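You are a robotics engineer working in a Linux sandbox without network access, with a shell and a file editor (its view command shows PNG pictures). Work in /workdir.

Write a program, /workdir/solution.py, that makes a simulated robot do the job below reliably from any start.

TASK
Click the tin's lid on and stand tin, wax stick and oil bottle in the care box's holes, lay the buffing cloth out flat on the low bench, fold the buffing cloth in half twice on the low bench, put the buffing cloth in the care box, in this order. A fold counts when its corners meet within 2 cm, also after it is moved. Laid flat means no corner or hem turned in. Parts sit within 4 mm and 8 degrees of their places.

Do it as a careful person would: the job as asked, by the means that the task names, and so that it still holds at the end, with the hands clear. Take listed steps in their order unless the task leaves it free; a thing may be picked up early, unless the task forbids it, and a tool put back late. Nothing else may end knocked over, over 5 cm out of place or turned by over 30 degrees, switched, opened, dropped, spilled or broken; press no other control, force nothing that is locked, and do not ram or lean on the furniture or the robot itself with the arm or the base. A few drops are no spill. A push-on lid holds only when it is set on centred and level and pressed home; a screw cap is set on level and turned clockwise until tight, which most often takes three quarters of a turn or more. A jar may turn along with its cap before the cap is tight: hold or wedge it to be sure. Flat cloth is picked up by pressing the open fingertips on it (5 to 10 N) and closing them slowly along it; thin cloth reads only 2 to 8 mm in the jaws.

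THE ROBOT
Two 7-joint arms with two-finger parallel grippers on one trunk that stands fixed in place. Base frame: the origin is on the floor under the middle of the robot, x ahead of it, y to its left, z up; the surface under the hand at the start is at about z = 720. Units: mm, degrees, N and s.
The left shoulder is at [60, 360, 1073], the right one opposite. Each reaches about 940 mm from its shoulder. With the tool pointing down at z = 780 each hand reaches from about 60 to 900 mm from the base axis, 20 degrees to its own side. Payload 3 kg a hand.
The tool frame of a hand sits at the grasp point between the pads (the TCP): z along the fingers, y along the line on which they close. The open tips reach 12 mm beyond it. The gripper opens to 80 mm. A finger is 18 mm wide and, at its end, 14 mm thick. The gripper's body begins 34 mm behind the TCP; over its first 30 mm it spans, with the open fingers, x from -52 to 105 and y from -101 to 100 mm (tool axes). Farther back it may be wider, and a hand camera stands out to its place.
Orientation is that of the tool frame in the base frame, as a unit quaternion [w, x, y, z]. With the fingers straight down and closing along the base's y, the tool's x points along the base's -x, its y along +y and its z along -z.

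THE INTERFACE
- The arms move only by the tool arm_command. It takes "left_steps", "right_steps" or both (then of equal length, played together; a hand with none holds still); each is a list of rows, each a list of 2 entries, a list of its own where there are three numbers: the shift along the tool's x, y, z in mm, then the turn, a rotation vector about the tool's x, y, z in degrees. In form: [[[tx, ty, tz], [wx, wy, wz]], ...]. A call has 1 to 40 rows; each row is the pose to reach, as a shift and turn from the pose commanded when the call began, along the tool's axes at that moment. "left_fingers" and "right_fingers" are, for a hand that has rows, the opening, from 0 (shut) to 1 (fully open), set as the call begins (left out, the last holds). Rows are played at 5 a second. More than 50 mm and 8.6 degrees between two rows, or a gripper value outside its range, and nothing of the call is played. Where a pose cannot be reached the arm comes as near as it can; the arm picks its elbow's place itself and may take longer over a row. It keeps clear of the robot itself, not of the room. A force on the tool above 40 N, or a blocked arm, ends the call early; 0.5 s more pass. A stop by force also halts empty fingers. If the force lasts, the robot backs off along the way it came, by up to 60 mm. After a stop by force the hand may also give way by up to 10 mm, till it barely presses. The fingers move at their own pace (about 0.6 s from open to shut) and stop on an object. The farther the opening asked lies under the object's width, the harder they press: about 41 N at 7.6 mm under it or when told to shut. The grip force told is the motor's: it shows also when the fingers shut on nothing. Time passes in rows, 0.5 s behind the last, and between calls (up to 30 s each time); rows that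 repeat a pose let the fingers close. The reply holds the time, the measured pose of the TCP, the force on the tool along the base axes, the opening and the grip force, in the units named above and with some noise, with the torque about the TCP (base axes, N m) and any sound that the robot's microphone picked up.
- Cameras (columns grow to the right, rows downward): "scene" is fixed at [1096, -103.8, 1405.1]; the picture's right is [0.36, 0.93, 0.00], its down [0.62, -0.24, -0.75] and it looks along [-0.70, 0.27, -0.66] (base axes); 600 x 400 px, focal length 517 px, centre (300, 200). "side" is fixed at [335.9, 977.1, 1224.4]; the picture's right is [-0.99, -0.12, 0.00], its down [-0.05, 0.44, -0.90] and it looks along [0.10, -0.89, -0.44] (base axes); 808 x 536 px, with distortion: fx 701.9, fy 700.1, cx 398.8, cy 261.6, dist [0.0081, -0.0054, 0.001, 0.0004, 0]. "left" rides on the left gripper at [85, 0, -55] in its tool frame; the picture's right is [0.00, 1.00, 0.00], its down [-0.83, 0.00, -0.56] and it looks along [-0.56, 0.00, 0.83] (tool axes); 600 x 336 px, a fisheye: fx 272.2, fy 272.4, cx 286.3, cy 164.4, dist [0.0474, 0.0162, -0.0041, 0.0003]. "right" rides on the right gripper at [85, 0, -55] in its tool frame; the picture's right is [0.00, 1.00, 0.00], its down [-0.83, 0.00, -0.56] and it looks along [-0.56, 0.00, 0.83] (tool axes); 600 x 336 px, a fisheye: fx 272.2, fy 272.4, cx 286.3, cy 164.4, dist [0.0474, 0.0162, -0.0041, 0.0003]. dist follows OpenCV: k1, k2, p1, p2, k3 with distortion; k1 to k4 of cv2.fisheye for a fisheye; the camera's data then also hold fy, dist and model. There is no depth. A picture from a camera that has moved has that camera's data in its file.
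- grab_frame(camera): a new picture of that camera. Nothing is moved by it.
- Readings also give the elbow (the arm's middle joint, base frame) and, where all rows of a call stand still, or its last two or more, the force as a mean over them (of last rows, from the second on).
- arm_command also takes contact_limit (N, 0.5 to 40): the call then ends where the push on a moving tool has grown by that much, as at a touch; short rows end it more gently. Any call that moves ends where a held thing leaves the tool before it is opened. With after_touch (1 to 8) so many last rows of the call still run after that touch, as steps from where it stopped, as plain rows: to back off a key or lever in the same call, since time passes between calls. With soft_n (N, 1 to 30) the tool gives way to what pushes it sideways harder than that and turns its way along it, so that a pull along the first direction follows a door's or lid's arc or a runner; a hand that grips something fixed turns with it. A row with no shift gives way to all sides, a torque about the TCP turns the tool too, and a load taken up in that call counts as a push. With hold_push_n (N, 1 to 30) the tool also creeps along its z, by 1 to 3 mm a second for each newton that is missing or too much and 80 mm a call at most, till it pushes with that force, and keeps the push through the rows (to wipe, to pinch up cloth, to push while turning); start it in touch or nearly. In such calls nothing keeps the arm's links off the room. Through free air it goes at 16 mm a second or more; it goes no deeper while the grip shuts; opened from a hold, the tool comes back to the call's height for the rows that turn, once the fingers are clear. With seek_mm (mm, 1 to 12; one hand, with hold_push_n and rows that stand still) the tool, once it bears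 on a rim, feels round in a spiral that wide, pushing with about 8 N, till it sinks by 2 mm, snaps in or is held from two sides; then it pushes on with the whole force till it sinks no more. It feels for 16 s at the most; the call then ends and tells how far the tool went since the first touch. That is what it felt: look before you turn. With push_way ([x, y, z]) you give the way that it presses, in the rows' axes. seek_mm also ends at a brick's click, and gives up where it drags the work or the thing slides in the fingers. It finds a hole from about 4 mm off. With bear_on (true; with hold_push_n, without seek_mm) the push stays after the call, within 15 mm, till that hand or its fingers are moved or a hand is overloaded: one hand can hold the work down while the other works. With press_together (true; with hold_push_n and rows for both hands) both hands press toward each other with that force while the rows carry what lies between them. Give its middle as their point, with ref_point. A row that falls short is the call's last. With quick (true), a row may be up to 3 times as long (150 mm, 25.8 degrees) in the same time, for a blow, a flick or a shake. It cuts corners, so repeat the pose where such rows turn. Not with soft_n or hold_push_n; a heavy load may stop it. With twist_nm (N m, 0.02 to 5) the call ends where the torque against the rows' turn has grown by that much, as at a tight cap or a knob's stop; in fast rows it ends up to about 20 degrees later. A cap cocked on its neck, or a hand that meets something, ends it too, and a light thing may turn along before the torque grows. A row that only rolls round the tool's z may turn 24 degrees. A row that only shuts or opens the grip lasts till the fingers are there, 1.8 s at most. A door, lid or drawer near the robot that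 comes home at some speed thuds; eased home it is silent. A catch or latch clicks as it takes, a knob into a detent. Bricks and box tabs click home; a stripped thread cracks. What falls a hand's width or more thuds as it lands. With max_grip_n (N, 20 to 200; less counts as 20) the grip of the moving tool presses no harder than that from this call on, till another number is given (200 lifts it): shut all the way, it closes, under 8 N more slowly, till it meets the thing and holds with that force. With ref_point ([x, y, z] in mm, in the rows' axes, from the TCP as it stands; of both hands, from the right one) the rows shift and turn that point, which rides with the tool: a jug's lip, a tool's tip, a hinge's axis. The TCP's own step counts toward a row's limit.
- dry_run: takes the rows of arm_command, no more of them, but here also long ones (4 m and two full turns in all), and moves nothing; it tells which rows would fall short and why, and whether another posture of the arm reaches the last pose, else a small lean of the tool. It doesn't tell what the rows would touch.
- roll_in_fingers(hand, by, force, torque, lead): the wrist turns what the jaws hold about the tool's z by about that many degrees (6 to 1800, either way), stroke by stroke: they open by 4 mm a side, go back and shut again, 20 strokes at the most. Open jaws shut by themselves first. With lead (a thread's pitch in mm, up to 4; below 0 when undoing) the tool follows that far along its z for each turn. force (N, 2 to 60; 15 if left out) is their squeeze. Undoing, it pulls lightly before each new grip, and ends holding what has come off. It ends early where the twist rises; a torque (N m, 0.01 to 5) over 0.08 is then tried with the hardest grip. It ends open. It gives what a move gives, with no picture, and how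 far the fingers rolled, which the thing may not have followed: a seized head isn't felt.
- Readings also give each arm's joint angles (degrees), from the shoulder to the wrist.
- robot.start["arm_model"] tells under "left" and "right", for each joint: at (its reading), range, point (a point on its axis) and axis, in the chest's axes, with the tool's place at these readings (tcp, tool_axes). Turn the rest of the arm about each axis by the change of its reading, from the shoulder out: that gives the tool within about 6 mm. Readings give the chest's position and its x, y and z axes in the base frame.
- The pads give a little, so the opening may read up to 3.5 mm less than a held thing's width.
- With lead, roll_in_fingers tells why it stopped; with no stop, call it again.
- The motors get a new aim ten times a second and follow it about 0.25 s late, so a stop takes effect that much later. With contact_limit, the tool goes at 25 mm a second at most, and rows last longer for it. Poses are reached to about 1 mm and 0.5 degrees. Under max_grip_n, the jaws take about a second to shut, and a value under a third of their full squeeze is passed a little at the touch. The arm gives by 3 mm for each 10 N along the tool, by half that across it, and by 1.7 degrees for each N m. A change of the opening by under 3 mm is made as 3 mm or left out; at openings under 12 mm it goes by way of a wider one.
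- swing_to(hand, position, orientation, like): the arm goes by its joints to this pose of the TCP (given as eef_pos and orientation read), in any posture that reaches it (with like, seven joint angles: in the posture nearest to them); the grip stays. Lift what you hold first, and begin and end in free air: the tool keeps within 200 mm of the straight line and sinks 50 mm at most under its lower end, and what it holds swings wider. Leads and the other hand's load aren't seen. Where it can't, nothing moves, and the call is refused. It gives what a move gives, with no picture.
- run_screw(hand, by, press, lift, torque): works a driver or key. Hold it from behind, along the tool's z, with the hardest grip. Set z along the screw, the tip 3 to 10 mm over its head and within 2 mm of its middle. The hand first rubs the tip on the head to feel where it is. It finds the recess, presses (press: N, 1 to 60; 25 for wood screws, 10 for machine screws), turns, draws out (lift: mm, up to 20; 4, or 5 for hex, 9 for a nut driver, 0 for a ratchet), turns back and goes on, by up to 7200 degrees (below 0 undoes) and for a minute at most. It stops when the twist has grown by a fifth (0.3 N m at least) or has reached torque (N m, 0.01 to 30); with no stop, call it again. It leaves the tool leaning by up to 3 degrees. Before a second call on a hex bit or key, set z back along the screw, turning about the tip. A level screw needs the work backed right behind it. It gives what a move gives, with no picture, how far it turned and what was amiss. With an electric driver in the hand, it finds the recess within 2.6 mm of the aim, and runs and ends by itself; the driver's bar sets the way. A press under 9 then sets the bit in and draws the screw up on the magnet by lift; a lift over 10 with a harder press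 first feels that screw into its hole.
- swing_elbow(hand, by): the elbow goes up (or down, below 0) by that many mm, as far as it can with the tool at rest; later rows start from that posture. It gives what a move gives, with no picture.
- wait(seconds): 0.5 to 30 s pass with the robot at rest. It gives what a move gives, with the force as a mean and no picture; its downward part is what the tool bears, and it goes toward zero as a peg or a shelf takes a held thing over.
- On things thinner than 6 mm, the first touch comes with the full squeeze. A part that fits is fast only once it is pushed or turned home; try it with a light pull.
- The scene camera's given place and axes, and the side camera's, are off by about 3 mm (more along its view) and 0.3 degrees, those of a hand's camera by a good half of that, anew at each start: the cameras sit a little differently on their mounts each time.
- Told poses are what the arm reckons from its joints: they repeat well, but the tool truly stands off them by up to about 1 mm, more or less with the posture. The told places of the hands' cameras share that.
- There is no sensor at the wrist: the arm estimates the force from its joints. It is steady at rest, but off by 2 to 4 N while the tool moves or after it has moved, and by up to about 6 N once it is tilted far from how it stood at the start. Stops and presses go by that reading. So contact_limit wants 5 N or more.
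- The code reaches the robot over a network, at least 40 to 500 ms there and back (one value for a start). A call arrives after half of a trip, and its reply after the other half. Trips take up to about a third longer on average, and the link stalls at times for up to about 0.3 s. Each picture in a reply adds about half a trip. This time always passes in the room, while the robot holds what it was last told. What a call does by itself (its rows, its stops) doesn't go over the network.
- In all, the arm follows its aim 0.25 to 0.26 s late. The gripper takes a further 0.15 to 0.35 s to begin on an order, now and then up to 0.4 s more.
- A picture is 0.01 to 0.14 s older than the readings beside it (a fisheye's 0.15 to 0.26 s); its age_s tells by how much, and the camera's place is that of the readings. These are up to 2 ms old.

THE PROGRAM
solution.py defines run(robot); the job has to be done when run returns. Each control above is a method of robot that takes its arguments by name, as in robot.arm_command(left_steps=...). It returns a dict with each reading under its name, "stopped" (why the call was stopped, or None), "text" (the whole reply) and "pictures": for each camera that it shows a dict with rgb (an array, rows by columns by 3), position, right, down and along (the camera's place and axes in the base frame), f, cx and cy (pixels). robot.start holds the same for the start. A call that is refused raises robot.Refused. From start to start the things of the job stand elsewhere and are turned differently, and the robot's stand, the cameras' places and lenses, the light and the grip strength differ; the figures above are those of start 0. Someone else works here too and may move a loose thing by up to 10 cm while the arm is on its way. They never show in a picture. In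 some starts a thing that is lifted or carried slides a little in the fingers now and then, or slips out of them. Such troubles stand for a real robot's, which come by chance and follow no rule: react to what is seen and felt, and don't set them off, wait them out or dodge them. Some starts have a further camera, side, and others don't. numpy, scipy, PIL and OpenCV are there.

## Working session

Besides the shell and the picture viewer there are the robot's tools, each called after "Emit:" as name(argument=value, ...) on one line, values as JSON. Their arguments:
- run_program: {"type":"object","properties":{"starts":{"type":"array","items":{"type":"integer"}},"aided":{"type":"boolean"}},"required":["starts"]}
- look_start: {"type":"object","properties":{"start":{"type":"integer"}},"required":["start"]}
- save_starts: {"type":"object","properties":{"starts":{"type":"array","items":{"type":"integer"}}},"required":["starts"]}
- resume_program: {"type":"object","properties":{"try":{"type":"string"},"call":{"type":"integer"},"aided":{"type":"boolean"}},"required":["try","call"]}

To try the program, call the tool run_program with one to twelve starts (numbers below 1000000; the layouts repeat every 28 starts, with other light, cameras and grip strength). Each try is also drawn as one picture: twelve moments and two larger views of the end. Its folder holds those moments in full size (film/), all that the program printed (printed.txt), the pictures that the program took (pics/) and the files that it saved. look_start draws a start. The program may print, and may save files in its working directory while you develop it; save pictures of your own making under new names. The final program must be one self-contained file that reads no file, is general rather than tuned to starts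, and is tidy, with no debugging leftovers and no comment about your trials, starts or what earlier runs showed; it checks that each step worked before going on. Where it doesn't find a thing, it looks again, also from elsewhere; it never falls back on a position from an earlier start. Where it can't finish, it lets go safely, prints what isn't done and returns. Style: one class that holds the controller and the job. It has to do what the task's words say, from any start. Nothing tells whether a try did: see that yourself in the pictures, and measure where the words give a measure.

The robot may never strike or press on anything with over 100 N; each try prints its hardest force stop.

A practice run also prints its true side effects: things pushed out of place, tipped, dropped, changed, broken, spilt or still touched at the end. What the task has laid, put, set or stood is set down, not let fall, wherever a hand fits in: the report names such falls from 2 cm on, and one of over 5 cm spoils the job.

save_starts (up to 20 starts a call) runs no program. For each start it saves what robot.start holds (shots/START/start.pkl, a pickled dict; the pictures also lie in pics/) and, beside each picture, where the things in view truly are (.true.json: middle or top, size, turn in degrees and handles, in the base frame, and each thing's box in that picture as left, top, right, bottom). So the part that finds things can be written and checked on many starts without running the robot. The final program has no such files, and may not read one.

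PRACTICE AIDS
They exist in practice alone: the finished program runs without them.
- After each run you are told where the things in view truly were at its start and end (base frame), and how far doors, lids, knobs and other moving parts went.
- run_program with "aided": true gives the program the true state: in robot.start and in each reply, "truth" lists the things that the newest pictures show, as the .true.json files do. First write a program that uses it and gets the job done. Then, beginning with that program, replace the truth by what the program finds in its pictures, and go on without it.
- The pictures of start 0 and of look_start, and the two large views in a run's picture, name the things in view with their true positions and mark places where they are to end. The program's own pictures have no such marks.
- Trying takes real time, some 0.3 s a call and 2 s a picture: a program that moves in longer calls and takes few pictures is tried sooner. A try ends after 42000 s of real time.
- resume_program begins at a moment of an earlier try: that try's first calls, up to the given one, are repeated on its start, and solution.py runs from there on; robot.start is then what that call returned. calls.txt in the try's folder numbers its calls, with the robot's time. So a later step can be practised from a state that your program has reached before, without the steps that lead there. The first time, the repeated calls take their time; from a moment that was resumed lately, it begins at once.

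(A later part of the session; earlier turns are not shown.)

```bash
cd /workdir && cat src/f_ctl.py src/c_geom.py | cut -c1-220
```

```text
class CareBoxJob:
    """The controller of both arms, and the job."""

    def __init__(self, robot):
        self.robot = robot
        self.reading = robot.start
        self.aim = {hand: self.pose(hand) for hand in SHOULDER}
        self.white = {hand: bench_tint(robot.start['pictures'][hand]) for hand in SHOULDER}
        self.camera_error = {hand: np.zeros(2) for hand in SHOULDER}
        self.box = None
        self.bench = None
        self.things = {}
        self.load = None
        self.sounds = ''
        self.lid_on = False

    # ---------------------------------------------------------------- arms and cameras

    @staticmethod
    def attempt(step, /, *arguments, **options):
        """Does a step if it can; tells whether it could."""
        try:
            step(*arguments, **options)
        except RuntimeError as error:
            log('ERROR (attempt)', step.__name__, error)  #D
            return False
        return True

    def pose(self, hand):
        w, x, y, z = self.reading[hand + '_orientation']
        return np.array(self.reading[hand + '_eef_pos'], float), Rotation.from_quat([x, y, z, w]).as_matrix()

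    def opening(self, hand):
        return self.reading[hand + '_opening']

    def rows(self, hand, path):
        position, axes = self.aim[hand]
        return [[((p - position) @ axes).tolist(), Rotation.from_matrix(axes.T @ a).as_rotvec(degrees=True).tolist()]
                for p, a in path]

    def play(self, paths, fingers=None, **options):
        """Plays a list of poses for each hand; tells whether a touch ended it. Any other stop is an error."""
        feeling = 'contact_limit' in options or 'hold_push_n' in options
        for first in range(0, len(next(iter(paths.values()))), 40):
            call = {hand + '_steps': self.rows(hand, path[first:first + 40]) for hand, path in paths.items()}
            call.update({hand + '_fingers': width / 80 for hand, width in (fingers or {}).items()})
            self.reading = self.robot.arm_command(**call, **options)
            self.sounds += str(self.reading.get('heard') or '')
            stopped, short = self.reading['stopped'], any('out of reach' in key for key in self.reading)
            dev_call(self, paths, first, options)  #D
            for hand, path in paths.items():
                (position, axes), (goal, goal_axes) = self.pose(hand), path[first:first + 40][-1]
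                if stopped or feeling or np.linalg.norm(position - goal) > 2:
                    self.aim[hand] = position, axes
                else:
                    self.aim[hand] = goal, goal_axes
            if stopped and 'left the tool' in stopped:
                self.load = None
            elif stopped and feeling:
                return True
            if stopped or short:
                raise RuntimeError(stopped or 'an arm fell short')
        return False

    def move(self, *legs, step=45, pace=8, rest=0, fingers=None, **options):
        """Goes straight through the legs, each of which gives a pose for one hand or both."""
        paths = {hand: [self.aim[hand]] for leg in legs for hand in leg}
        for leg in legs:
            ends = {hand: leg.get(hand, path[-1]) for hand, path in paths.items()}
            count = max(rows_needed(hand, paths[hand][-1], end, step, pace) for hand, end in ends.items())
            for hand, end in ends.items():
                paths[hand] += between(hand, paths[hand][-1], end, count)
        return self.play({hand: path[1:] + path[-1:] * rest for hand, path in paths.items()}, fingers, **options)

    def stay(self, hands, rows, width=None, **options):
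        fingers = None if width is None else {hand: width for hand in hands}
        return self.play({hand: [self.aim[hand]] * rows for hand in hands}, fingers, **options)

    def settle(self, hand, pose, **options):
        """Moves to a pose in free air and takes out what the arm misses it by."""
        self.move({hand: pose}, rest=2, **options)
        if np.linalg.norm(self.pose(hand)[0] - pose[0]) > 0.4:
            self.aim[hand] = self.pose(hand)
            self.move({hand: pose}, rest=1)

    def swing(self, hand, pose):
        """Goes through free air to a pose, and arrives with the elbow up."""
        reach = azimuth(pose[0][:2] - SHOULDER[hand])
        roll = twist(hand, *pose)[1] - 180 - reach
        sign = 1 if hand == 'right' else -1
        x, y, z, w = Rotation.from_matrix(pose[1]).as_quat().tolist()
        try:
            self.reading = self.robot.swing_to(hand=hand, position=pose[0].tolist(), orientation=[w, x, y, z],
                                               like=[float(sign * reach), 20, 0, 110, 0, 60, float(-sign * roll)])
        except self.robot.Refused as refusal:
            raise RuntimeError(str(refusal)) from refusal
        dev_call(self, {hand: [pose]}, 0, {'swing': 1})  #D
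        self.aim[hand] = self.pose(hand)
        if self.reading['stopped']:
            raise RuntimeError(self.reading['stopped'])

    def can_follow(self, hand, poses):
        if not all(at_ease(hand, pose) for pose in poses):
            return False
        path = [self.aim[hand]]
        for pose in poses:
            path += between(hand, path[-1], pose, min(rows_needed(hand, path[-1], pose, 200, 40), 39 // len(poses)))
        reply = self.robot.dry_run(**{hand + '_steps': self.rows(hand, path[1:])})
        dev_dry(self, hand, poses, reply)  #D
        return not any('fall short' in key for key in reply)

    def picture(self, hand):
        reply = self.robot.grab_frame(camera=hand)
        picture = dict(reply['pictures'][hand])
        across, down = self.camera_error[hand]
        picture['position'] = picture['position'] + across * picture['right'] + down * picture['down']
        dev_picture(self, hand, picture, reply)  #D
        load = self.load if self.load and self.load.hand == hand else None
        return prepare(picture, self.white[hand], self.pose(hand), self.opening(hand), load)

    @staticmethod
    def viewpoint(target, distance, side=180, slant=0):
        """The pose from which a hand's camera looks at a point from above, or by a slant from its own side."""
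        axes = tool(side, 34 - slant)
        return target - axes @ (distance * CAMERA_ALONG + CAMERA_AT), axes

    def look(self, hand, pose):
        """A picture from a pose, or from as near to it as the arm comes."""
        try:
            self.move({hand: pose}, rest=2, fingers=None if self.load else {hand: 80})
        except RuntimeError:
            if self.reading['stopped']:
                raise
        return self.picture(hand)

    def overlook(self, target, distance, side=90, hand='left'):
        """A picture of a point from as nearly above as the arm allows."""
        poses = [self.viewpoint(target, distance, side, slant) for slant in range(0, 60, 5)]
        picture = self.look(hand, next((pose for pose in poses if extension(hand, pose) < 680), poses[-1]))
        if abs(self.reading[hand + '_joint angles'][2]) < 45 or self.aim[hand][0][2] < 940 or self.load:
            self.raise_elbows([hand])
        else:
            self.attempt(self.swing, hand, self.aim[hand])
        return picture

    def rise(self, hand, z):
        position, axes = self.aim[hand]
        if position[2] < z - 1:
            away = position[:2] - SHOULDER[hand]
            clear = SHOULDER[hand] + unit(away) * np.clip(np.linalg.norm(away), 400, 720)
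            self.move({hand: (at(position, min(z, max(position[2], 830))), axes)}, {hand: (at(clear, z), axes)})

    def park(self, hand):
        if np.linalg.norm(self.aim[hand][0] - PARKING[hand]) > 10:
            if not self.attempt(self.rise, hand, 950) and self.aim[hand][0][2] < 880:
                self.attempt(self.move, {hand: raised(self.aim[hand], 890 - self.aim[hand][0][2])})
            self.swing(hand, (PARKING[hand], tool(180)))

    def unwind(self, hand):
        """Brings an arm whose elbow has wandered back into a plain posture."""
        joints = self.reading[hand + '_joint angles']
        if max(abs(joints[2]), abs(joints[4])) > 25:
            self.rise(hand, 950)
            position, axes = self.aim[hand]
            away = SHOULDER[hand] + 540 * unit(position[:2] - SHOULDER[hand])
            self.swing(hand, (at(away, 1000), tool(150 if hand == 'left' else 260)))

    def raise_elbows(self, hands=tuple(SHOULDER)):
        """Lifts an elbow that has wandered sideways, with the tool at rest."""
        for hand in hands:
            joints = self.reading[hand + '_joint angles']
            if abs(joints[1]) > 12 and abs(joints[2]) > 30:
                try:
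                    self.reading = self.robot.swing_elbow(hand=hand, by=200)
                except self.robot.Refused:
                    continue
                dev_call(self, {hand: [self.aim[hand]]}, 0, {'elbow': 1})  #D
                self.aim[hand] = self.pose(hand)


def unit(v):
    return np.asarray(v, float) / np.linalg.norm(v)


def turn(axis, degrees):
    return Rotation.from_rotvec(unit(axis) * degrees, degrees=True).as_matrix()


def heading(degrees):
    return np.array([np.cos(np.radians(degrees)), np.sin(np.radians(degrees)), 0.0])


def azimuth(v):
    return np.degrees(np.arctan2(v[1], v[0]))


def wrap(degrees, period=360):
    return (degrees + period / 2) % period - period / 2


def angle_between(a, b):
    return np.degrees(Rotation.from_matrix(a.T @ b).magnitude())


def at(xy, z):
    return np.array([xy[0], xy[1], z], float)


def tool(camera_side, lean=0.0, toward=None):
    """Fingers down with the camera toward an azimuth; the tips then lean toward another (default: the same)."""
    down = np.column_stack([heading(camera_side), heading(camera_side - 90), -UP])
    return turn(heading((camera_side if toward is None else toward) - 90), lean) @ down


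def project(picture, points):
    """Pixels (column, row) of points in a hand camera's fisheye picture."""
    axes = np.array([picture['right'], picture['down'], picture['along']], np.float32)
    c = (points - picture['position']).astype(np.float32) @ axes.T
    r = np.hypot(c[..., 0], c[..., 1]) + 1e-6
    t = np.arctan2(r, c[..., 2])
    k1, k2, k3, k4 = (float(k) for k in picture['dist'])
    t2 = t * t
    s = t * (1 + t2 * (k1 + t2 * (k2 + t2 * (k3 + t2 * k4)))) / r
    return np.stack([picture['cx'] + picture['f'] * c[..., 0] * s, picture['cy'] + picture['fy'] * c[..., 1] * s], -1)


def sample(image, pixels):
    return cv2.remap(image, pixels.astype(np.float32), None, cv2.INTER_LINEAR)


def grid(low, high, z, step):
    """Points of a level plane; rows run along x and columns along y."""
    x, y = np.meshgrid(np.arange(low[0], high[0], step), np.arange(low[1], high[1], step), indexing='ij')
    return np.stack([x, y, np.full(x.shape, float(z))], -1)
```

```bash
cd /workdir && cat src/g_rigid.py | cut -c1-220
```

```text
    # ---------------------------------------------------------------- finding the box and the things

    def in_box(self, x, y, z):
        return self.box.middle + self.box.axes @ (x, y, z)

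    def seat(self, name):
        return self.in_box(*HOLES[name][:2], FLOOR + height(name) / 2)

    def in_hole(self, name, pose):
        return name in HOLES and tilt(pose) < 1 and np.linalg.norm(pose.middle - self.seat(name)) < 5

    def find_box(self):
        """Finds the box, and how far the left camera sits off its told place; tells whether the box has been moved."""
        self.park('right')
        old = self.box
        stowed = [name for name, pose in self.things.items() if self.in_hole(name, pose)]
        targets = [(540, 60), (540, -120), (560, 240), (660, 60), (440, 0)]
        for target in [None, old.middle + (30, 80, 0), *targets] if old else targets:
            box = old if target is None else spot_box(self.overlook(at(target, INSERT), 440, 180))
            if not box:
                continue
            over = box.middle + box.axes @ (5, 116, INSERT + 150 + (60 if self.load else 0))
            box, error, contrast = fit_box([self.look('left', (over, tool(side))) for side in (235, 145, 55)], box)
            log('box', box.middle.round(1), round(azimuth(box.axes[:, 0]), 1), 'camera', error.round(1), 'contrast %.2f' % contrast)  #D
            if contrast > 0.5:
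                self.box = box
                self.bench = at(box.middle, BENCH) if old is None else self.bench
                self.camera_error['left'] += error
                self.things.update({name: SimpleNamespace(middle=self.seat(name), axes=box.axes) for name in stowed})
                return old is None or np.linalg.norm(box.middle - old.middle) > 5
        raise RuntimeError('the care box was not found')

    def box_in_place(self, picture):
        box, _, contrast = fit_box([picture], self.box)
        shift = box.middle + 116 * box.axes[:, 1] - self.in_box(0, 116, 0)
        log('    box check', shift.round(1), 'contrast %.2f' % contrast)  #D
        return contrast > 0.3 and np.linalg.norm(shift) < 5

    def survey(self, names, around=None):
        """Looks for things from three sides: all over the board and the bench, or close round a point."""
        self.rise('left', 880)
        self.unwind('left')
        if around is None:
            views = [(self.in_box(-20, 200, BOARD), 320, 90, 30), (self.in_box(0, 200, BOARD), 320, 180, 30),
                     (self.in_box(50, 150, BOARD), 430, 180, 0)]
        else:
            views = [(around, 260, 80, 15), (around, 260, 190, 15), (around, 280, 135, -10),
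                     (around, 300, 180, 35), (around, 300, 120, 35)]
        poses = [pose for pose in (self.viewpoint(*view) for view in views) if at_ease('left', pose)][:3]
        pictures = [self.look('left', pose) for pose in poses if self.can_follow('left', [pose])][::-1]
        for name in names:
            self.things.pop(name, None)
        for name in sorted(names, key=list(PROFILES).index):
            pose = search(name, pictures, self.box, self.things) if len(pictures) > 1 else None
            dev_thing(self, name, pose, 'survey')  #D
            if pose and pose.match > {'lid': 0.5, 'bottle': 0.03}.get(name, 0.08):
                self.things[name] = pose

    def find(self, name):
        """Makes sure that a thing's place is known; unless it stands upright, it is looked at from close by."""
        for around in (None, self.in_box(-60, 330, BOARD), self.in_box(200, 200, BOARD), self.in_box(0, 0, BOARD)):
            if name not in self.things:
                self.survey([name], around)
        if name in self.things and tilt(self.things[name]) > 1:
            self.survey([name], self.things[name].middle)
        if name not in self.things:
            raise RuntimeError(f'the {name} was not found')
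        return self.things[name]

    def confirm(self, name, picture):
        """Refits a thing in a close picture, and tells how far it moved; forgets it if it is no longer there."""
        old = self.things.pop(name)
        middle, spread = old.middle, np.array([4, 4, 0, 0, 0, 8])
        if tilt(old) < 1:
            middle = at(middle, terrain(self.box, outside(name, old)).max() + height(name) / 2)
        above = RIM - 4 if self.in_hole(name, old) else 0
        pose = climb(matcher(name, [picture], 4, self.things, above=above), middle, old.axes, spread)
        pose = climb(matcher(name, [picture], 1.5, self.things, above=above), pose.middle, pose.axes, spread / 4, 8, 30)
        dev_thing(self, name, pose, 'confirm')  #D
        if pose.match < {'lid': 0.6, 'bottle': 0.08}.get(name, 0.15):
            raise RuntimeError(f'the {name} is no longer in its place')
        self.things[name] = pose
        return np.linalg.norm(pose.middle - old.middle)

    def obstacles(self, name, pose, ground):
        """Points of what stands round a pose, but for the named thing and the ground that it rests on."""
        points = grid(pose[0] - 250, pose[0] + 250, 0, 3).reshape(-1, 3)
        points[:, 2] = terrain(self.box, points)
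        level = points[:, 2] <= ground + 1
        points[level & (np.linalg.norm(points[:, :2] - pose[0][:2], axis=1) < 75), 2] -= 10
        keep = ~level | (np.arange(len(points)) % 7 == 0)
        return np.vstack([points[keep]] + [outside(other, p) for other, p in self.things.items() if other != name])

    def choose(self, hand, name, poses, width, ground, before=(), enough=8):
        """Of some poses, the first that is clear enough of all else and in reach; failing that, the clearest."""
        gaps = [min(hand_gap(pose, width, self.obstacles(name, pose, ground)), enough) for pose in poses]
        order = [k for k in np.argsort(np.negative(gaps), kind='stable') if gaps[k] > 0.5 and at_ease(hand, poses[k])]
        for k in order[:10]:
            if self.can_follow(hand, [*before, raised(poses[k], 100), poses[k]]):
                log('   chose', k, 'gap %.1f' % gaps[k], 'side %.0f' % twist(hand, *poses[k])[1])  #D
                return poses[k]
        return None

    # ---------------------------------------------------------------- picking and placing

    def grip_poses(self, name, lean=0):
        """Ways to take a thing: from above if it stands, else across it with the hand leaning toward its top."""
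        thing = self.things[name]
        axis = thing.axes[:, 2]
        if tilt(thing) < 1:
            point = thing.middle + (GRIP_HEIGHT[name] - height(name) / 2) * UP
            sides = np.arange(45, 300, 15.0) if name != 'stick' else azimuth(thing.axes[:, 0]) + np.arange(0, 360, 90)
            return [(point, tool(side)) for side in sorted(sides, key=lambda side: abs(wrap(side - 165)))]
        lowest = outside(name, thing)[:, 2].min() + 14.5 + 9 * np.sin(np.radians(lean))
        highest = height(name) - 12 if squat(name) else min(height(name) - 18, 54)
        points = [thing.middle + axis * (up - height(name) / 2) for up in (highest, highest - 14, 16)]
        return [(at(point, max(point[2], lowest)), tool(azimuth(axis) + flip, lean, azimuth(-axis)))
                for point in points[:1 if squat(name) else 3] for flip in (0, 180)]

    def ground_under(self, name):
        return terrain(self.box, outside(name, self.things[name])).min()

    def pick(self, hand, name, grip):
        """Takes a thing by the given pose, which follows the thing if a last look shows it a little elsewhere."""
        width = 2 * radius(name)
        self.rise(hand, 865)
        hover = raised(grip, max(outside(name, self.things[name])[:, 2].max() + 45 - grip[0][2], 60))
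        old = self.things[name]
        axes = grip[1] if tilt(old) < 50 else tool(twist(hand, *grip)[1])
        self.move({hand: (at(grip[0], max(hover[0][2], 865)), axes)}, {hand: (hover[0], axes)}, rest=2, fingers={hand: 80})
        if self.confirm(name, self.picture(hand)) > 12:
            raise RuntimeError(f'the {name} has been moved')
        thing = self.things[name]
        spin = thing.axes @ old.axes.T if name == 'stick' or tilt(thing) > 1 else np.eye(3)
        grip = thing.middle + spin @ (grip[0] - old.middle), spin @ grip[1]
        self.settle(hand, raised(grip, 32), fingers={hand: min(width + 18, 80)})
        if self.move({hand: grip}, step=8, contact_limit=8):
            self.things.pop(name)
            raise RuntimeError(f'the fingers met something on the way to the {name}')
        self.stay([hand], 3, 0)
        del self.things[name]
        if abs(self.opening(hand) - width + 1) > 5:
            raise RuntimeError(f'the {name} is not in the fingers')
        position, axes = self.pose(hand)
        middle = (thing.middle - position) @ axes * (1, 0, 1)
        self.load = SimpleNamespace(name=name, hand=hand, middle=middle, axes=axes.T @ thing.axes)

    def holding_at(self, middle, axes):
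        """The hand's pose, turned as given, that puts the middle of its load at a point."""
        return middle - axes @ self.load.middle, axes

    def carry(self, pose, over=0):
        """Carries the load to a pose, clear of what stands on the way."""
        hand, name = self.load.hand, self.load.name
        start = self.aim[hand]
        way = np.linspace(start[0], pose[0], 20)
        tops = [outside(other, thing)[:, 2].max() for other, thing in self.things.items()
                if np.linalg.norm(way[:, :2] - thing.middle[:2], axis=1).min() < 85]
        z = max(max([RIM, *tops]) + 14 + GRIP_HEIGHT[name], 820, start[0][2] + over)
        self.move({hand: (at(start[0], z), start[1])}, {hand: (at(pose[0], max(z, pose[0][2])), pose[1])},
                  {hand: pose}, step=30, rest=2)

    def release(self, spare=20):
        hand, self.load = self.load.hand, None
        self.stay([hand], 2, min(self.opening(hand) + spare, 80))
        position, axes = self.aim[hand]
        self.move({hand: (position - 35 * axes[:, 2], axes)}, step=12)

    def set_down(self, pose):
        """Sets the load down at a pose, by touch, and lets go."""
        hand, name = self.load.hand, self.load.name
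        self.carry(raised(pose, 15))
        self.move({hand: raised(pose, -12)}, step=4, contact_limit=6)
        position, axes = self.pose(hand)
        self.things[name] = SimpleNamespace(middle=position + axes @ self.load.middle, axes=axes @ self.load.axes)
        self.release()

    def free_spots(self, name):
        """Places on the bench in front of the board that the left hand reaches with ease."""
        spots = [self.in_box(x, y, BENCH) for x in (215, 245, 275) for y in (150, 200, 100, 50, 0, -50)]
        spots = [spot for spot in spots if np.linalg.norm(spot[:2] - SHOULDER['left']) < 775
                 and all(np.linalg.norm(spot[:2] - p.middle[:2]) > 90 for o, p in self.things.items() if o != name)]
        return sorted(spots, key=lambda spot: np.linalg.norm(spot[:2] - SHOULDER['left']) > 730)

    def resting_poses(self, name, grip, lean, sides):
        """Poses of a hand with this grip that rest the thing on a free spot, leaning as given toward each side."""
        thing = self.things[name]
        axis = thing.axes[:, 2]
        spin = azimuth(axis) if tilt(thing) > 1 else azimuth(grip[1][:, 0])
        tip = turn(heading(spin + 90), lean - tilt(thing))
        lowest = ((outside(name, thing) - grip[0]) @ tip.T)[:, 2].min()
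        poses = []
        for spot in self.free_spots(name):
            for side in sides:
                change = turn(UP, side - spin) @ tip
                poses.append((at(spot + change @ (grip[0] - thing.middle), BENCH - lowest), change @ grip[1]))
        return poses

    def stand_up(self, name, make_room=True):
        """Moves a thing to a free spot: upright if a hand can manage that, else lying so that it can next time.
        If no hand gets at it, its neighbour is moved instead."""
        slope, width, ground = tilt(self.things[name]), 2 * radius(name) + 18, self.ground_under(name)
        rock = 22 if squat(name) else 0
        if slope < 50:
            ways = [(hand, min(slope, lean), 0, range(55, 415, 45)) for hand in SHOULDER for lean in (30, 15, 0)]
        else:
            ways = [('left', 24, rock, (55, 40, 70)), ('left', 0, 90, (55,)), ('right', 0, 90, (55, 145, 190))]
        self.unwind('left')
        for hand, lean, end_lean, sides in ways:
            if hand == 'right':
                self.park('left')
            for option in self.grip_poses(name, lean)[:1 if end_lean < 90 < 2 * slope else 6]:
                grip = self.choose(hand, name, [option], width, ground, enough=3)
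                rest = grip and self.choose(hand, name, self.resting_poses(name, grip, end_lean, sides), width, BENCH,
                                            [raised(grip, 100)])
                if rest:
                    self.pick(hand, name, grip)
                    self.set_down(rest)
                    if hand == 'right':
                        self.park(hand)
                    return self.survey([name], self.things[name].middle)
        for other, pose in self.things.items():
            if make_room and not self.in_hole(other, pose) and 0 < np.linalg.norm(pose.middle - self.things[name].middle) < 130:
                return self.stand_up(other, False)
        self.things.pop(name)
        raise RuntimeError(f'no hand can get at the {name}')

    def standing(self, name, firmly=False):
        """Has a thing stand upright in the left hand's reach, and if asked wholly on one level, as it must to be pressed on."""
        for _ in range(5):
            thing = self.find(name)
            ring = thing.middle + (radius(name) - 2) * np.array([heading(a) for a in range(0, 360, 20)])
            handy = at_ease('left', (at(thing.middle, 880), tool(180)))
            if tilt(thing) < 1 and handy and not (firmly and np.ptp(terrain(self.box, ring)) > 0):
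                return
            self.stand_up(name)
        raise RuntimeError(f'the {name} does not stand')

    def take(self, name):
        self.unwind('left')
        grip = self.choose('left', name, self.grip_poses(name), 2 * radius(name) + 18, self.ground_under(name))
        if grip is None:
            self.things.pop(name)
            raise RuntimeError(f'the left hand cannot get at the {name}')
        self.pick('left', name, grip)

    def put_aside(self):
        """Sets the load down on a free spot, turned as it is."""
        hand, name = self.load.hand, self.load.name
        axes = self.aim[hand][1]
        lowest = outside(name, SimpleNamespace(middle=0, axes=axes @ self.load.axes))[:, 2].min()
        poses = [self.holding_at(at(spot, BENCH - lowest), axes) for spot in self.free_spots(name)]
        pose = self.choose(hand, name, poses, 2 * radius(name) + 18, BENCH)
        if pose is None:
            raise RuntimeError(f'there is no free spot for the {name}')
        self.set_down(pose)

    # ---------------------------------------------------------------- lid, tin, wax stick and bottle

    def over_tin(self, axes):
        """The hand's pose, turned as given, with the lid in it home on the tin."""
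        rise = height('tin') - height('open tin') / 2 - height('lid') / 2
        return self.holding_at(self.things['open tin'].middle + rise * UP, axes)

    def press_lid(self, home):
        """Sets the lid on, feels for the rim if it sits high, and presses; tells whether it clicked."""
        self.settle('left', raised(home, 16))
        self.sounds = ''
        self.move({'left': raised(home, -6)}, step=3, contact_limit=6)
        log('   lid touch', (self.pose('left')[0] - home[0]).round(1))  #D
        touch = self.pose('left')[0][2]
        if touch > home[0][2] + 4:
            self.stay(['left'], 3, hold_push_n=10, seek_mm=4)
            log('   lid seek', (self.pose('left')[0] - home[0]).round(1))  #D
        if 'snap' not in self.sounds and self.pose('left')[0][2] < max(home[0][2] + 6.5, touch - 4):
            self.stay(['left'], 8, hold_push_n=30)
            if 'snap' not in self.sounds:
                self.move({'left': raised(self.aim['left'], -16)}, step=1, contact_limit=40)
        log('   lid pressed', (self.pose('left')[0] - home[0]).round(1), self.sounds)  #D
        return 'snap' in self.sounds

    def close_tin(self):
        """Clicks the lid on, and is left holding the shut tin by it."""
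        self.standing('open tin', firmly=True)
        self.standing('lid')
        self.take('lid')
        side = azimuth(self.aim['left'][1][:, 0])
        sides = sorted(np.arange(45, 300, 15.0), key=lambda s: abs(wrap(s - side)))
        home = self.choose('left', 'open tin', [self.over_tin(tool(s)) for s in sides], 70, BOARD)
        if home is None:
            raise RuntimeError('the lid cannot be brought over the tin')
        for shift in (0, 2.5, -2.5):
            self.carry(raised(home, 70))
            if self.confirm('open tin', self.picture('left')) > 12:
                raise RuntimeError('the tin has been moved')
            home = self.over_tin(home[1])
            if self.press_lid((home[0] + shift * home[1][:, 0], home[1])):
                position, axes = self.pose('left')
                self.load.name, self.lid_on = 'tin', True
                self.load.middle = (self.things.pop('open tin').middle + 2 * UP - position) @ axes * (1, 0, 1)
                self.load.middle[2] = GRIP_HEIGHT['tin'] - height('tin') / 2
                return self.move({'left': raised(self.aim['left'], 30)})
        raise RuntimeError('the lid did not click')

    def over_hole(self, name):
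        """The hand's pose with its load in the hole."""
        axes = self.aim['left'][1]
        if name == 'stick':
            spins = wrap(azimuth(self.box.axes[:, 0]) - azimuth((axes @ self.load.axes)[:, 0]) + np.arange(0, 360, 90))
        else:
            spins = np.arange(-180, 180, 6.0)
        poses = [self.holding_at(self.seat(name), turn(UP, spin) @ axes) for spin in sorted(spins, key=abs)]
        home = self.choose('left', name, poses, self.opening('left') + 7, FLOOR, enough=3)
        if home is None:
            raise RuntimeError(f'the {name} cannot be brought over its hole')
        return home

    def stow(self, name):
        """Stands a thing in its hole."""
        if not self.load:
            if self.in_hole(name, self.find(name)):
                return
            self.standing(name)
            self.take(name)
        home, depth = self.over_hole(name), INSERT - FLOOR
        self.carry(raised(home, depth + 30))
        if not self.box_in_place(self.picture('left')):
            self.rise('left', 950)
            self.take_stock()
            home = self.over_hole(name)
            self.carry(raised(home, depth + 30))
        self.settle('left', raised(home, depth + 6))
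        self.move({'left': raised(home, -6)}, step=3, contact_limit=6)
        log('   insert', name, (self.pose('left')[0] - home[0]).round(1))  #D
        if self.pose('left')[0][2] > home[0][2] + 5:
            self.stay(['left'], 3, hold_push_n=8, seek_mm=4)
            log('   seek', name, (self.pose('left')[0] - home[0]).round(1))  #D
        if self.pose('left')[0][2] > home[0][2] + 10:
            raise RuntimeError(f'the {name} did not go into its hole')
        self.things[name] = SimpleNamespace(middle=self.seat(name), axes=self.box.axes)
        self.release(7)
        self.move({'left': raised(home, 70)}, rest=2, fingers={'left': 80})
        self.confirm(name, self.picture('left'))
        if not self.in_hole(name, self.things[name]):
            del self.things[name]
            raise RuntimeError(f'the {name} does not stand in its hole')
```

```bash
cd /workdir && ls runs | tail -15 | tr '\n' ' '; echo; cat dev/t_lat.py; echo; for d in runs/091_*; do echo "== $d"; grep -hE "== (stack|over|folded 175|boxed|down|spine)|ERROR the corners" $d/*/log.txt $d/log.txt 2>/dev/null | sed -E 's/\[\[[0-9]{3}, .*//' | cut -c1-190; done | head -120
```

```text
089_start234 090_start234 091_start252 091_start254 091_start255 091_start256 091_start257 091_start258 091_start260 091_start261 091_start263 091_start264 091_start269 091_start273 092_start273 
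import sys,glob,pickle,re; sys.path.insert(0,'/workdir/dev')
import numpy as np
src=''.join(open(f).read() for f in sorted(glob.glob('/workdir/src/[a-e]_*.py'))); log=lambda *a:0
exec(src)
for d in sorted(glob.glob('/workdir/runs/0[6-9]*')):
    try: L=open(d+'/log.txt').read().split('\n')
    except OSError: continue
    n=None; seen=None
    for l in L:
        m=re.match(r'  #(\d+) picture left overlook',l)
        if m: n=int(m.group(1))
        if '== folded 175' in l and n:
            x=pickle.load(open('%s/p%03d_overlook.pkl'%(d,n),'rb')); t=[t for t in x['truth'] if t['name']=='buffing cloth' and 'centre' in t]
            if not t: continue
            K=np.array(t[0]['own_corners'],float); inbox=K[:,2].min()>740
            if spread(K)>45 or not inbox: continue
            p={k:v for k,v in x['pic'].items() if k!='cloth'}
            z=K[:,2].min()+5; o=cloth_outline([p],at(K.mean(0)-(85,85,0),z),320,1,z)
            c,st=quad(o); way=unit(c[2]-c[1]+c[3]-c[0]); ac=np.cross(UP,way); u,v=o@way,o@ac
            W=[np.ptp(v[(u>u.max()-b)&(u<u.max()-a)]) for a,b in ((0,45),(60,100),(130,165))]
            print(d[-12:],n,'true lat %2.0f'%np.ptp(K@ac),'x %2.0f'%np.ptp(K@way),'3d %2.0f'%spread(K),'W',np.round(W),'stray %.0f'%st,'len %.0f'%np.ptp(u))

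== runs/091_start252
  == over TRUE spread 10 / 29 [[0, 0, 1], [-5, 4, 24], [-4, 9, 28], [2, 8, 4]] top 752
  == folded 175.0 [180. 179. 168. 175.] stray 5 TRUE spread 19 / 19 [[0, 0, 1], [10, -1, 10], [17, 8, 5], [2, 9, 4]] top 742
  == stack 10.6 [[0.0, 0.0], [5.0, 9.0], [6.0, 8.0], [5.0, 9.0]] [578. 382.] TRUE spread 19 / 19 [[0, 0, 1], [10, -1, 10], [17, 8, 5], [2, 9, 4]] top 742 
  == spine 48 [4.6, 4.1] TRUE spread 18 / 18 [[0, 0, 1], [-10, 4, 12], [8, 6, 10], [1, 8, 7]] top 761 
  == down TRUE spread 16 / 19 [[0, 0, 24], [-15, -2, 35], [0, -1, 34], [0, 4, 34]] top 781
  == folded 175.0 [170. 177. 173. 172.] stray 6 TRUE spread 16 / 18 [[0, 0, 24], [-14, -2, 35], [1, -2, 34], [1, 3, 34]] top 765
  == stack 18.9 [[0.0, 0.0], [18.0, 4.0], [19.0, 3.0], [17.0, 5.0]] [570. -28.] TRUE spread 16 / 18 [[0, 0, 24], [-14, -2, 35], [1, -2, 34], [1, 3, 34]] top 765 
  == stack 17.3 [[0.0, 0.0], [16.0, 7.0], [16.0, 6.0], [15.0, 7.0]] [593. -31.] TRUE spread 16 / 18 [[0, 0, 24], [-14, -3, 35], [1, -2, 34], [1, 2, 34]] top 765 
  == stack 13.9 [[0.0, 0.0], [12.0, 5.0], [13.0, 4.0], [12.0, 5.0]] [599. -29.] TRUE spread 13 / 17 [[0, 0, 24], [-11, -3, 36], [1, -2, 35], [1, 3, 34]] top 764 
  == stack 8.6 [[0.0, 0.0], [7.0, 5.0], [8.0, 4.0], [4.0, 6.0]] [605. -30.] TRUE spread 11 / 15 [[0, 0, 24], [-8, -3, 36], [1, -2, 35], [1, 3, 34]] top 764 
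  == folded 175.0 [171. 176. 178. 165.] stray 8 TRUE spread 13 / 17 [[0, 0, 24], [-11, -3, 36], [1, -3, 35], [1, 2, 34]] top 764
  == stack 13.7 [[0.0, 0.0], [13.0, 3.0], [13.0, 3.0], [12.0, 4.0]] [589. -31.] TRUE spread 13 / 17 [[0, 0, 24], [-11, -3, 36], [1, -3, 35], [1, 2, 34]] top 764 
  == stack 10.7 [[0.0, 0.0], [10.0, 3.0], [10.0, 3.0], [9.0, 4.0]] [601. -33.] TRUE spread 12 / 16 [[0, 0, 24], [-10, -3, 36], [1, -3, 35], [1, 2, 34]] top 764 
  == stack 10.0 [[0.0, 0.0], [9.0, 5.0], [9.0, 5.0], [8.0, 5.0]] [603. -34.] TRUE spread 10 / 14 [[0, 0, 24], [-7, -4, 36], [1, -4, 35], [1, 2, 34]] top 764 
  == stack 10.0 [[0.0, 0.0], [9.0, 3.0], [9.0, 3.0], [7.0, 5.0]] [602. -33.] TRUE spread 10 / 14 [[0, 0, 24], [-7, -4, 36], [1, -4, 35], [1, 2, 34]] top 764 
  == stack 7.0 [[0.0, 0.0], [5.0, 5.0], [5.0, 5.0], [4.0, 6.0]] [607. -35.] TRUE spread 9 / 14 [[0, 0, 24], [-6, -4, 36], [1, -4, 35], [1, 2, 34]] top 764 
  == folded 175.0 [170. 175. 180. 166.] stray 7 TRUE spread 12 / 16 [[0, 0, 24], [-10, -3, 36], [0, -3, 36], [1, 2, 34]] top 764
  == stack 13.1 [[0.0, 0.0], [13.0, 3.0], [13.0, 1.0], [12.0, 4.0]] [591. -35.] TRUE spread 12 / 16 [[0, 0, 24], [-10, -3, 36], [0, -3, 36], [1, 2, 34]] top 764 
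  == boxed
== runs/091_start254
== runs/091_start255
  == over TRUE spread 14 / 29 [[0, 0, 26], [-1, -5, 21], [10, -10, 1], [9, 4, 8]] top 754
  == folded 175.0 [174. 174. 169. 172.] stray 5 TRUE spread 15 / 16 [[0, 0, 6], [-10, -6, 8], [-8, -9, 1], [-9, 6, 6]] top 746
  == stack 12.0 [[0.0, 0.0], [11.0, 4.0], [11.0, 4.0], [2.0, 10.0]] [569. 435.] TRUE spread 15 / 16 [[0, 0, 6], [-10, -6, 8], [-8, -9, 1], [-9, 6, 6]] top 746 
  == spine 48 [7.1, 3.6] TRUE spread 17 / 17 [[0, 0, 7], [-17, -2, 8], [-4, -6, 1], [-6, 7, 8]] top 754 
  == down TRUE spread 24 / 25 [[0, 0, 29], [-15, 5, 31], [9, 2, 25], [-7, 17, 31]] top 776
  == folded 175.0 [173. 166. 174. 175.] stray 13 TRUE spread 24 / 25 [[0, 0, 29], [-15, 4, 31], [9, 2, 25], [-7, 17, 31]] top 774
  == stack 23.2 [[0.0, 0.0], [8.0, 9.0], [23.0, -5.0], [7.0, 10.0]] [572.  28.] TRUE spread 24 / 25 [[0, 0, 29], [-15, 4, 31], [9, 2, 25], [-7, 17, 31]] top 774 
  == stack 20.7 [[0.0, 0.0], [8.0, 12.0], [19.0, -3.0], [6.0, 13.0]] [591.  25.] TRUE spread 19 / 20 [[0, 0, 29], [-14, 5, 30], [5, 3, 24], [-7, 17, 32]] top 772 
  == stack 17.1 [[0.0, 0.0], [4.0, 10.0], [11.0, -4.0], [2.0, 10.0]] [598.  27.] TRUE spread 18 / 18 [[0, 0, 29], [-10, 4, 30], [2, 4, 24], [-6, 17, 32]] top 772 
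  == stack 15.0 [[0.0, 0.0], [2.0, 12.0], [8.0, -2.0], [2.0, 12.0]] [601.  25.] TRUE spread 17 / 17 [[0, 0, 29], [-8, 3, 31], [1, 4, 24], [-6, 16, 32]] top 771 
  == stack 15.0 [[0.0, 0.0], [-3.0, 13.0], [4.0, -0.0], [-3.0, 13.0]] [606.  22.] TRUE spread 18 / 18 [[0, 0, 29], [-6, 4, 31], [1, 5, 24], [-6, 17, 32]] top 771 
  == folded 175.0 [177. 163. 173. 174.] stray 12 TRUE spread 18 / 20 [[0, 0, 29], [-8, 4, 31], [7, 4, 24], [-6, 17, 32]] top 771
  == stack 19.4 [[0.0, 0.0], [2.0, 12.0], [14.0, -1.0], [1.0, 13.0]] [590.  22.] TRUE spread 18 / 20 [[0, 0, 29], [-8, 4, 31], [7, 4, 24], [-6, 17, 32]] top 771 
  == stack 16.4 [[0.0, 0.0], [3.0, 14.0], [12.0, 1.0], [2.0, 14.0]] [597.  19.] TRUE spread 18 / 18 [[0, 0, 28], [-8, 3, 30], [4, 5, 24], [-6, 17, 32]] top 771 
  == stack 13.6 [[0.0, 0.0], [0.0, 12.0], [7.0, -0.0], [0.0, 12.0]] [602.  21.] TRUE spread 18 / 18 [[0, 0, 28], [-6, 4, 31], [2, 6, 24], [-5, 17, 32]] top 770 
  == folded 175.0 [176. 164. 174. 175.] stray 11 TRUE spread 18 / 19 [[0, 0, 29], [-8, 4, 31], [6, 5, 24], [-6, 17, 32]] top 771
  == stack 18.8 [[0.0, 0.0], [1.0, 12.0], [13.0, -2.0], [1.0, 12.0]] [589.  18.] TRUE spread 18 / 19 [[0, 0, 29], [-8, 4, 31], [6, 5, 24], [-6, 17, 32]] top 771 
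ERROR the corners of the cloth do not meet
  == over TRUE spread 20 / 32 [[0, 0, 1], [-1, 10, 4], [-17, 7, 27], [-17, -2, 25]] top 760
  == folded 175.0 [174. 176. 163. 175.] stray 6 TRUE spread 11 / 12 [[0, 0, 1], [-1, 11, 2], [4, 8, 3], [-5, 2, 8]] top 743
  == stack 10.0 [[0.0, 0.0], [9.0, 0.0], [10.0, -0.0], [4.0, 2.0]] [574. 443.] TRUE spread 11 / 12 [[0, 0, 1], [-1, 11, 2], [4, 8, 3], [-5, 2, 8]] top 743 
  == spine 48 [11.3, 10.6] TRUE spread 14 / 15 [[0, 0, 1], [-2, 10, 3], [3, 7, 5], [-11, 4, 8]] top 748 
  == down TRUE spread 19 / 20 [[0, 0, 24], [6, 8, 25], [9, -9, 30], [-6, -7, 32]] top 769
  == folded 175.0 [176. 171. 174. 172.] stray 10 TRUE spread 19 / 20 [[0, 0, 24], [6, 8, 25], [9, -9, 30], [-5, -7, 32]] top 762
  == stack 17.0 [[0.0, 0.0], [11.0, 13.0], [12.0, 11.0], [11.0, 13.0]] [576.  24.] TRUE spread 19 / 20 [[0, 0, 24], [6, 8, 25], [9, -9, 30], [-5, -7, 32]] top 762 
  == stack 16.4 [[0.0, 0.0], [10.0, 13.0], [10.0, 13.0], [10.0, 13.0]] [593.  21.] TRUE spread 19 / 20 [[0, 0, 24], [6, 8, 25], [9, -9, 30], [-5, -7, 32]] top 762 
  == stack 15.8 [[0.0, 0.0], [9.0, 13.0], [10.0, 12.0], [8.0, 13.0]] [599.  20.] TRUE spread 18 / 19 [[0, 0, 24], [6, 7, 25], [6, -9, 30], [-5, -7, 32]] top 762 
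  == stack 13.9 [[0.0, 0.0], [4.0, 13.0], [5.0, 12.0], [3.0, 14.0]] [604.  19.] TRUE spread 17 / 20 [[0, 0, 24], [4, 7, 26], [4, -9, 28], [-5, -7, 37]] top 762 
  == folded 175.0 [176. 173. 181. 162.] stray 10 TRUE spread 18 / 19 [[0, 0, 24], [4, 7, 25], [5, -9, 27], [-8, -6, 31]] top 762
  == stack 16.7 [[0.0, 0.0], [11.0, 12.0], [13.0, 10.0], [11.0, 12.0]] [587.  19.] TRUE spread 18 / 19 [[0, 0, 24], [4, 7, 25], [5, -9, 27], [-8, -6, 31]] top 762 
  == stack 15.8 [[0.0, 0.0], [10.0, 12.0], [11.0, 10.0], [10.0, 12.0]] [598.  18.] TRUE spread 18 / 19 [[0, 0, 24], [4, 7, 25], [5, -9, 26], [-8, -6, 31]] top 762 
  == stack 12.9 [[0.0, 0.0], [4.0, 12.0], [5.0, 11.0], [4.0, 12.0]] [604.  18.] TRUE spread 16 / 19 [[0, 0, 24], [3, 7, 26], [3, -9, 27], [-6, -6, 37]] top 762 
  == folded 175.0 [176. 171. 183. 162.] stray 10 TRUE spread 18 / 19 [[0, 0, 24], [5, 7, 25], [6, -10, 27], [-7, -6, 31]] top 762
  == stack 17.0 [[0.0, 0.0], [12.0, 12.0], [13.0, 10.0], [10.0, 13.0]] [589.  15.] TRUE spread 18 / 19 [[0, 0, 24], [5, 7, 25], [6, -10, 27], [-7, -6, 31]] top 762 
ERROR the corners of the cloth do not meet
== runs/091_start256
== runs/091_start257
== runs/091_start258
  == over TRUE spread 13 / 29 [[0, 0, 1], [-11, 5, 24], [-9, 10, 27], [0, 9, 4]] top 749
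  == folded 175.0 [182. 171. 171. 176.] stray 7 TRUE spread 14 / 14 [[0, 0, 1], [1, 7, 6], [7, 12, 4], [0, 9, 3]] top 744
  == stack 6.0 [[0.0, 0.0], [5.0, 2.0], [6.0, 1.0], [4.0, 3.0]] [576. 358.] TRUE spread 14 / 14 [[0, 0, 1], [1, 7, 6], [7, 12, 4], [0, 9, 3]] top 744 
  == spine 48 [11.6, 6.8] TRUE spread 13 / 13 [[0, 0, 1], [-2, 0, 6], [10, 5, 4], [0, 9, 3]] top 754 
  == down TRUE spread 24 / 24 [[0, 0, 24], [-22, 9, 29], [-9, 12, 28], [-3, 12, 24]] top 777
  == folded 175.0 [168. 176. 178. 174.] stray 5 TRUE spread 23 / 23 [[0, 0, 24], [-21, 9, 29], [-9, 11, 28], [-2, 12, 24]] top 761
  == stack 19.1 [[0.0, 0.0], [18.0, 5.0], [19.0, 4.0], [18.0, 5.0]] [575. -79.] TRUE spread 23 / 23 [[0, 0, 24], [-21, 9, 29], [-9, 11, 28], [-2, 12, 24]] top 761 
  == stack 17.1 [[0.0, 0.0], [16.0, -0.0], [17.0, -2.0], [16.0, -0.0]] [593. -77.] TRUE spread 20 / 21 [[0, 0, 24], [-18, 9, 30], [-6, 10, 29], [0, 10, 24]] top 760 
  == stack 8.0 [[0.0, 0.0], [7.0, 0.0], [8.0, -1.0], [7.0, 0.0]] [602. -78.] TRUE spread 13 / 14 [[0, 0, 24], [-11, 7, 30], [-4, 9, 30], [0, 9, 24]] top 759 
  == stack 12.4 [[0.0, 0.0], [11.0, -3.0], [12.0, -4.0], [11.0, -3.0]] [598. -75.] TRUE spread 12 / 14 [[0, 0, 24], [-10, 7, 30], [-3, 9, 29], [0, 10, 24]] top 759 
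  == stack 7.5 [[0.0, 0.0], [4.0, -5.0], [5.0, -6.0], [4.0, -5.0]] [606. -73.] TRUE spread 10 / 12 [[0, 0, 24], [-8, 6, 30], [-2, 8, 29], [0, 10, 24]] top 761 
  == folded 175.0 [170. 174. 177. 174.] stray 4 TRUE spread 16 / 17 [[0, 0, 24], [-14, 8, 30], [-6, 9, 28], [-1, 10, 24]] top 760
  == stack 11.8 [[0.0, 0.0], [11.0, -3.0], [11.0, -3.0], [11.0, -3.0]] [591. -78.] TRUE spread 16 / 17 [[0, 0, 24], [-14, 8, 30], [-6, 9, 28], [-1, 10, 24]] top 760 
  == boxed
  == over TRUE spread 11 / 49 [[0, 0, 2], [0, 0, 49], [-8, -7, 22], [3, -9, 1]] top 769
  == folded 175.0 [169. 181. 169. 180.] stray 12 TRUE spread 32 / 32 [[0, 0, 1], [28, 10, 1], [6, -2, 8], [2, -9, 1]] top 752
  == stack 24.5 [[0.0, 0.0], [15.0, 19.0], [16.0, 18.0], [15.0, 19.0]] [569. 369.] TRUE spread 32 / 32 [[0, 0, 1], [28, 10, 1], [6, -2, 8], [2, -9, 1]] top 752 
ERROR the corners of the cloth do not meet
== runs/091_start260
== runs/091_start261
  == over TRUE spread 13 / 32 [[0, 0, 33], [-6, -11, 21], [-1, -9, 2], [-3, 0, 5]] top 756
  == folded 175.0 [181. 182. 173. 187.] stray 5 TRUE spread 27 / 27 [[0, 0, 1], [-14, -10, 13], [-25, -10, 1], [-27, 0, 2]] top 739
  == stack 6.5 [[0.0, 0.0], [6.0, 1.0], [7.0, -0.0], [6.0, 1.0]] [537. 463.] TRUE spread 27 / 27 [[0, 0, 1], [-14, -10, 13], [-25, -10, 1], [-27, 0, 2]] top 739 
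  == spine 48 [11.3, 3.5] TRUE spread 26 / 26 [[0, 0, 1], [-20, -7, 14], [-24, -4, 1], [-26, 4, 2]] top 753 
== runs/091_start263
  == over TRUE spread 14 / 31 [[0, 0, 30], [-1, -12, 27], [3, -11, 1], [8, -1, 5]] top 750
  == folded 175.0 [181. 173. 168. 179.] stray 7 TRUE spread 22 / 22 [[0, 0, 1], [-4, -8, 5], [-19, -12, 1], [-15, -2, 2]] top 740
  == stack 4.1 [[0.0, 0.0], [2.0, -1.0], [3.0, -3.0], [1.0, -1.0]] [585. 357.] TRUE spread 22 / 22 [[0, 0, 1], [-4, -8, 5], [-19, -12, 1], [-15, -2, 2]] top 740 
  == spine 48 [9.4, 10.4] TRUE spread 20 / 20 [[0, 0, 1], [-12, -3, 7], [-18, -9, 1], [-13, -1, 3]] top 752 
  == down TRUE spread 27 / 28 [[0, 0, 28], [-20, 6, 29], [-4, -16, 24], [-2, -9, 26]] top 772
  == folded 175.0 [175. 172. 188. 157.] stray 17 TRUE spread 27 / 27 [[0, 0, 28], [-19, 6, 29], [-4, -16, 24], [-1, -10, 26]] top 764
  == stack 22.1 [[0.0, 0.0], [20.0, -8.0], [20.0, -9.0], [20.0, -8.0]] [532. -81.] TRUE spread 27 / 27 [[0, 0, 28], [-19, 6, 29], [-4, -16, 24], [-1, -10, 26]] top 764 
  == stack 18.0 [[0.0, 0.0], [16.0, -8.0], [16.0, -8.0], [15.0, -7.0]] [545. -83.] TRUE spread 25 / 26 [[0, 0, 28], [-15, 6, 32], [-1, -15, 24], [0, -9, 26]] top 764 
  == stack 13.4 [[0.0, 0.0], [10.0, -8.0], [10.0, -8.0], [-2.0, -2.0]] [551. -84.] TRUE spread 22 / 27 [[0, 0, 29], [-10, 5, 39], [0, -15, 24], [0, -10, 26]] top 764 
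  == stack 12.2 [[0.0, 0.0], [5.0, -10.0], [5.0, -10.0], [-5.0, -3.0]] [556. -83.] TRUE spread 22 / 27 [[0, 0, 27], [-8, 7, 40], [0, -13, 24], [0, -7, 25]] top 764 
  == folded 175.0 [175. 173. 184. 159.] stray 17 TRUE spread 26 / 26 [[0, 0, 26], [-17, 8, 29], [-4, -14, 24], [-2, -10, 25]] top 763
  == stack 22.3 [[0.0, 0.0], [18.0, 13.0], [18.0, 13.0], [1.0, 21.0]] [ 539. -106.] TRUE spread 26 / 26 [[0, 0, 26], [-17, 8, 29], [-4, -14, 24], [-2, -10, 25]] top 763 
  == stack 23.2 [[0.0, 0.0], [12.0, 16.0], [12.0, 16.0], [-0.0, 23.0]] [ 548. -110.] TRUE spread 25 / 27 [[0, 0, 26], [-12, 7, 35], [0, -15, 24], [0, -11, 25]] top 764 
  == stack 11.4 [[0.0, 0.0], [5.0, -10.0], [5.0, -10.0], [-4.0, -3.0]] [555. -85.] TRUE spread 22 / 27 [[0, 0, 27], [-8, 6, 39], [0, -15, 24], [0, -11, 26]] top 764 
  == folded 175.0 [178. 171. 167. 176.] stray 17 TRUE spread 25 / 26 [[0, 0, 26], [-15, 9, 30], [-4, -14, 24], [-3, -11, 26]] top 763
  == stack 19.9 [[0.0, 0.0], [15.0, -9.0], [15.0, -9.0], [-3.0, -1.0]] [543. -86.] TRUE spread 25 / 26 [[0, 0, 26], [-15, 9, 30], [-4, -14, 24], [-3, -11, 26]] top 763 
ERROR the corners of the cloth do not meet
== runs/091_start264
== runs/091_start269
  == over TRUE spread 17 / 24 [[0, 0, 20], [2, 2, 19], [17, 1, 4], [16, -2, 2]] top 749
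  == folded 175.0 [174. 170. 171. 177.] stray 11 TRUE spread 9 / 13 [[0, 0, 6], [4, -4, 11], [-2, -4, 3], [-4, -7, 1]] top 741
  == stack 22.0 [[0.0, 0.0], [0.0, -1.0], [10.0, -16.0], [-4.0, 1.0]] [581. 330.] TRUE spread 9 / 13 [[0, 0, 6], [4, -4, 11], [-2, -4, 3], [-4, -7, 1]] top 741 
ERROR the corners of the cloth do not meet
== runs/091_start273
  == over TRUE spread 18 / 46 [[0, 0, 23], [7, 9, 47], [5, 17, 2], [10, 5, 1]] top 767
  == folded 175.0 [161. 198. 164. 183.] stray 10 TRUE spread 47 / 47 [[0, 0, 9], [30, 4, 1], [-17, 6, 2], [-11, -5, 1]] top 755
  == stack 29.7 [[0.0, 0.0], [29.0, 3.0], [29.0, 3.0], [28.0, 4.0]] [576. 363.] TRUE spread 47 / 47 [[0, 0, 9], [30, 4, 1], [-17, 6, 2], [-11, -5, 1]] top 755 
ERROR the corners of the cloth do not meet
```

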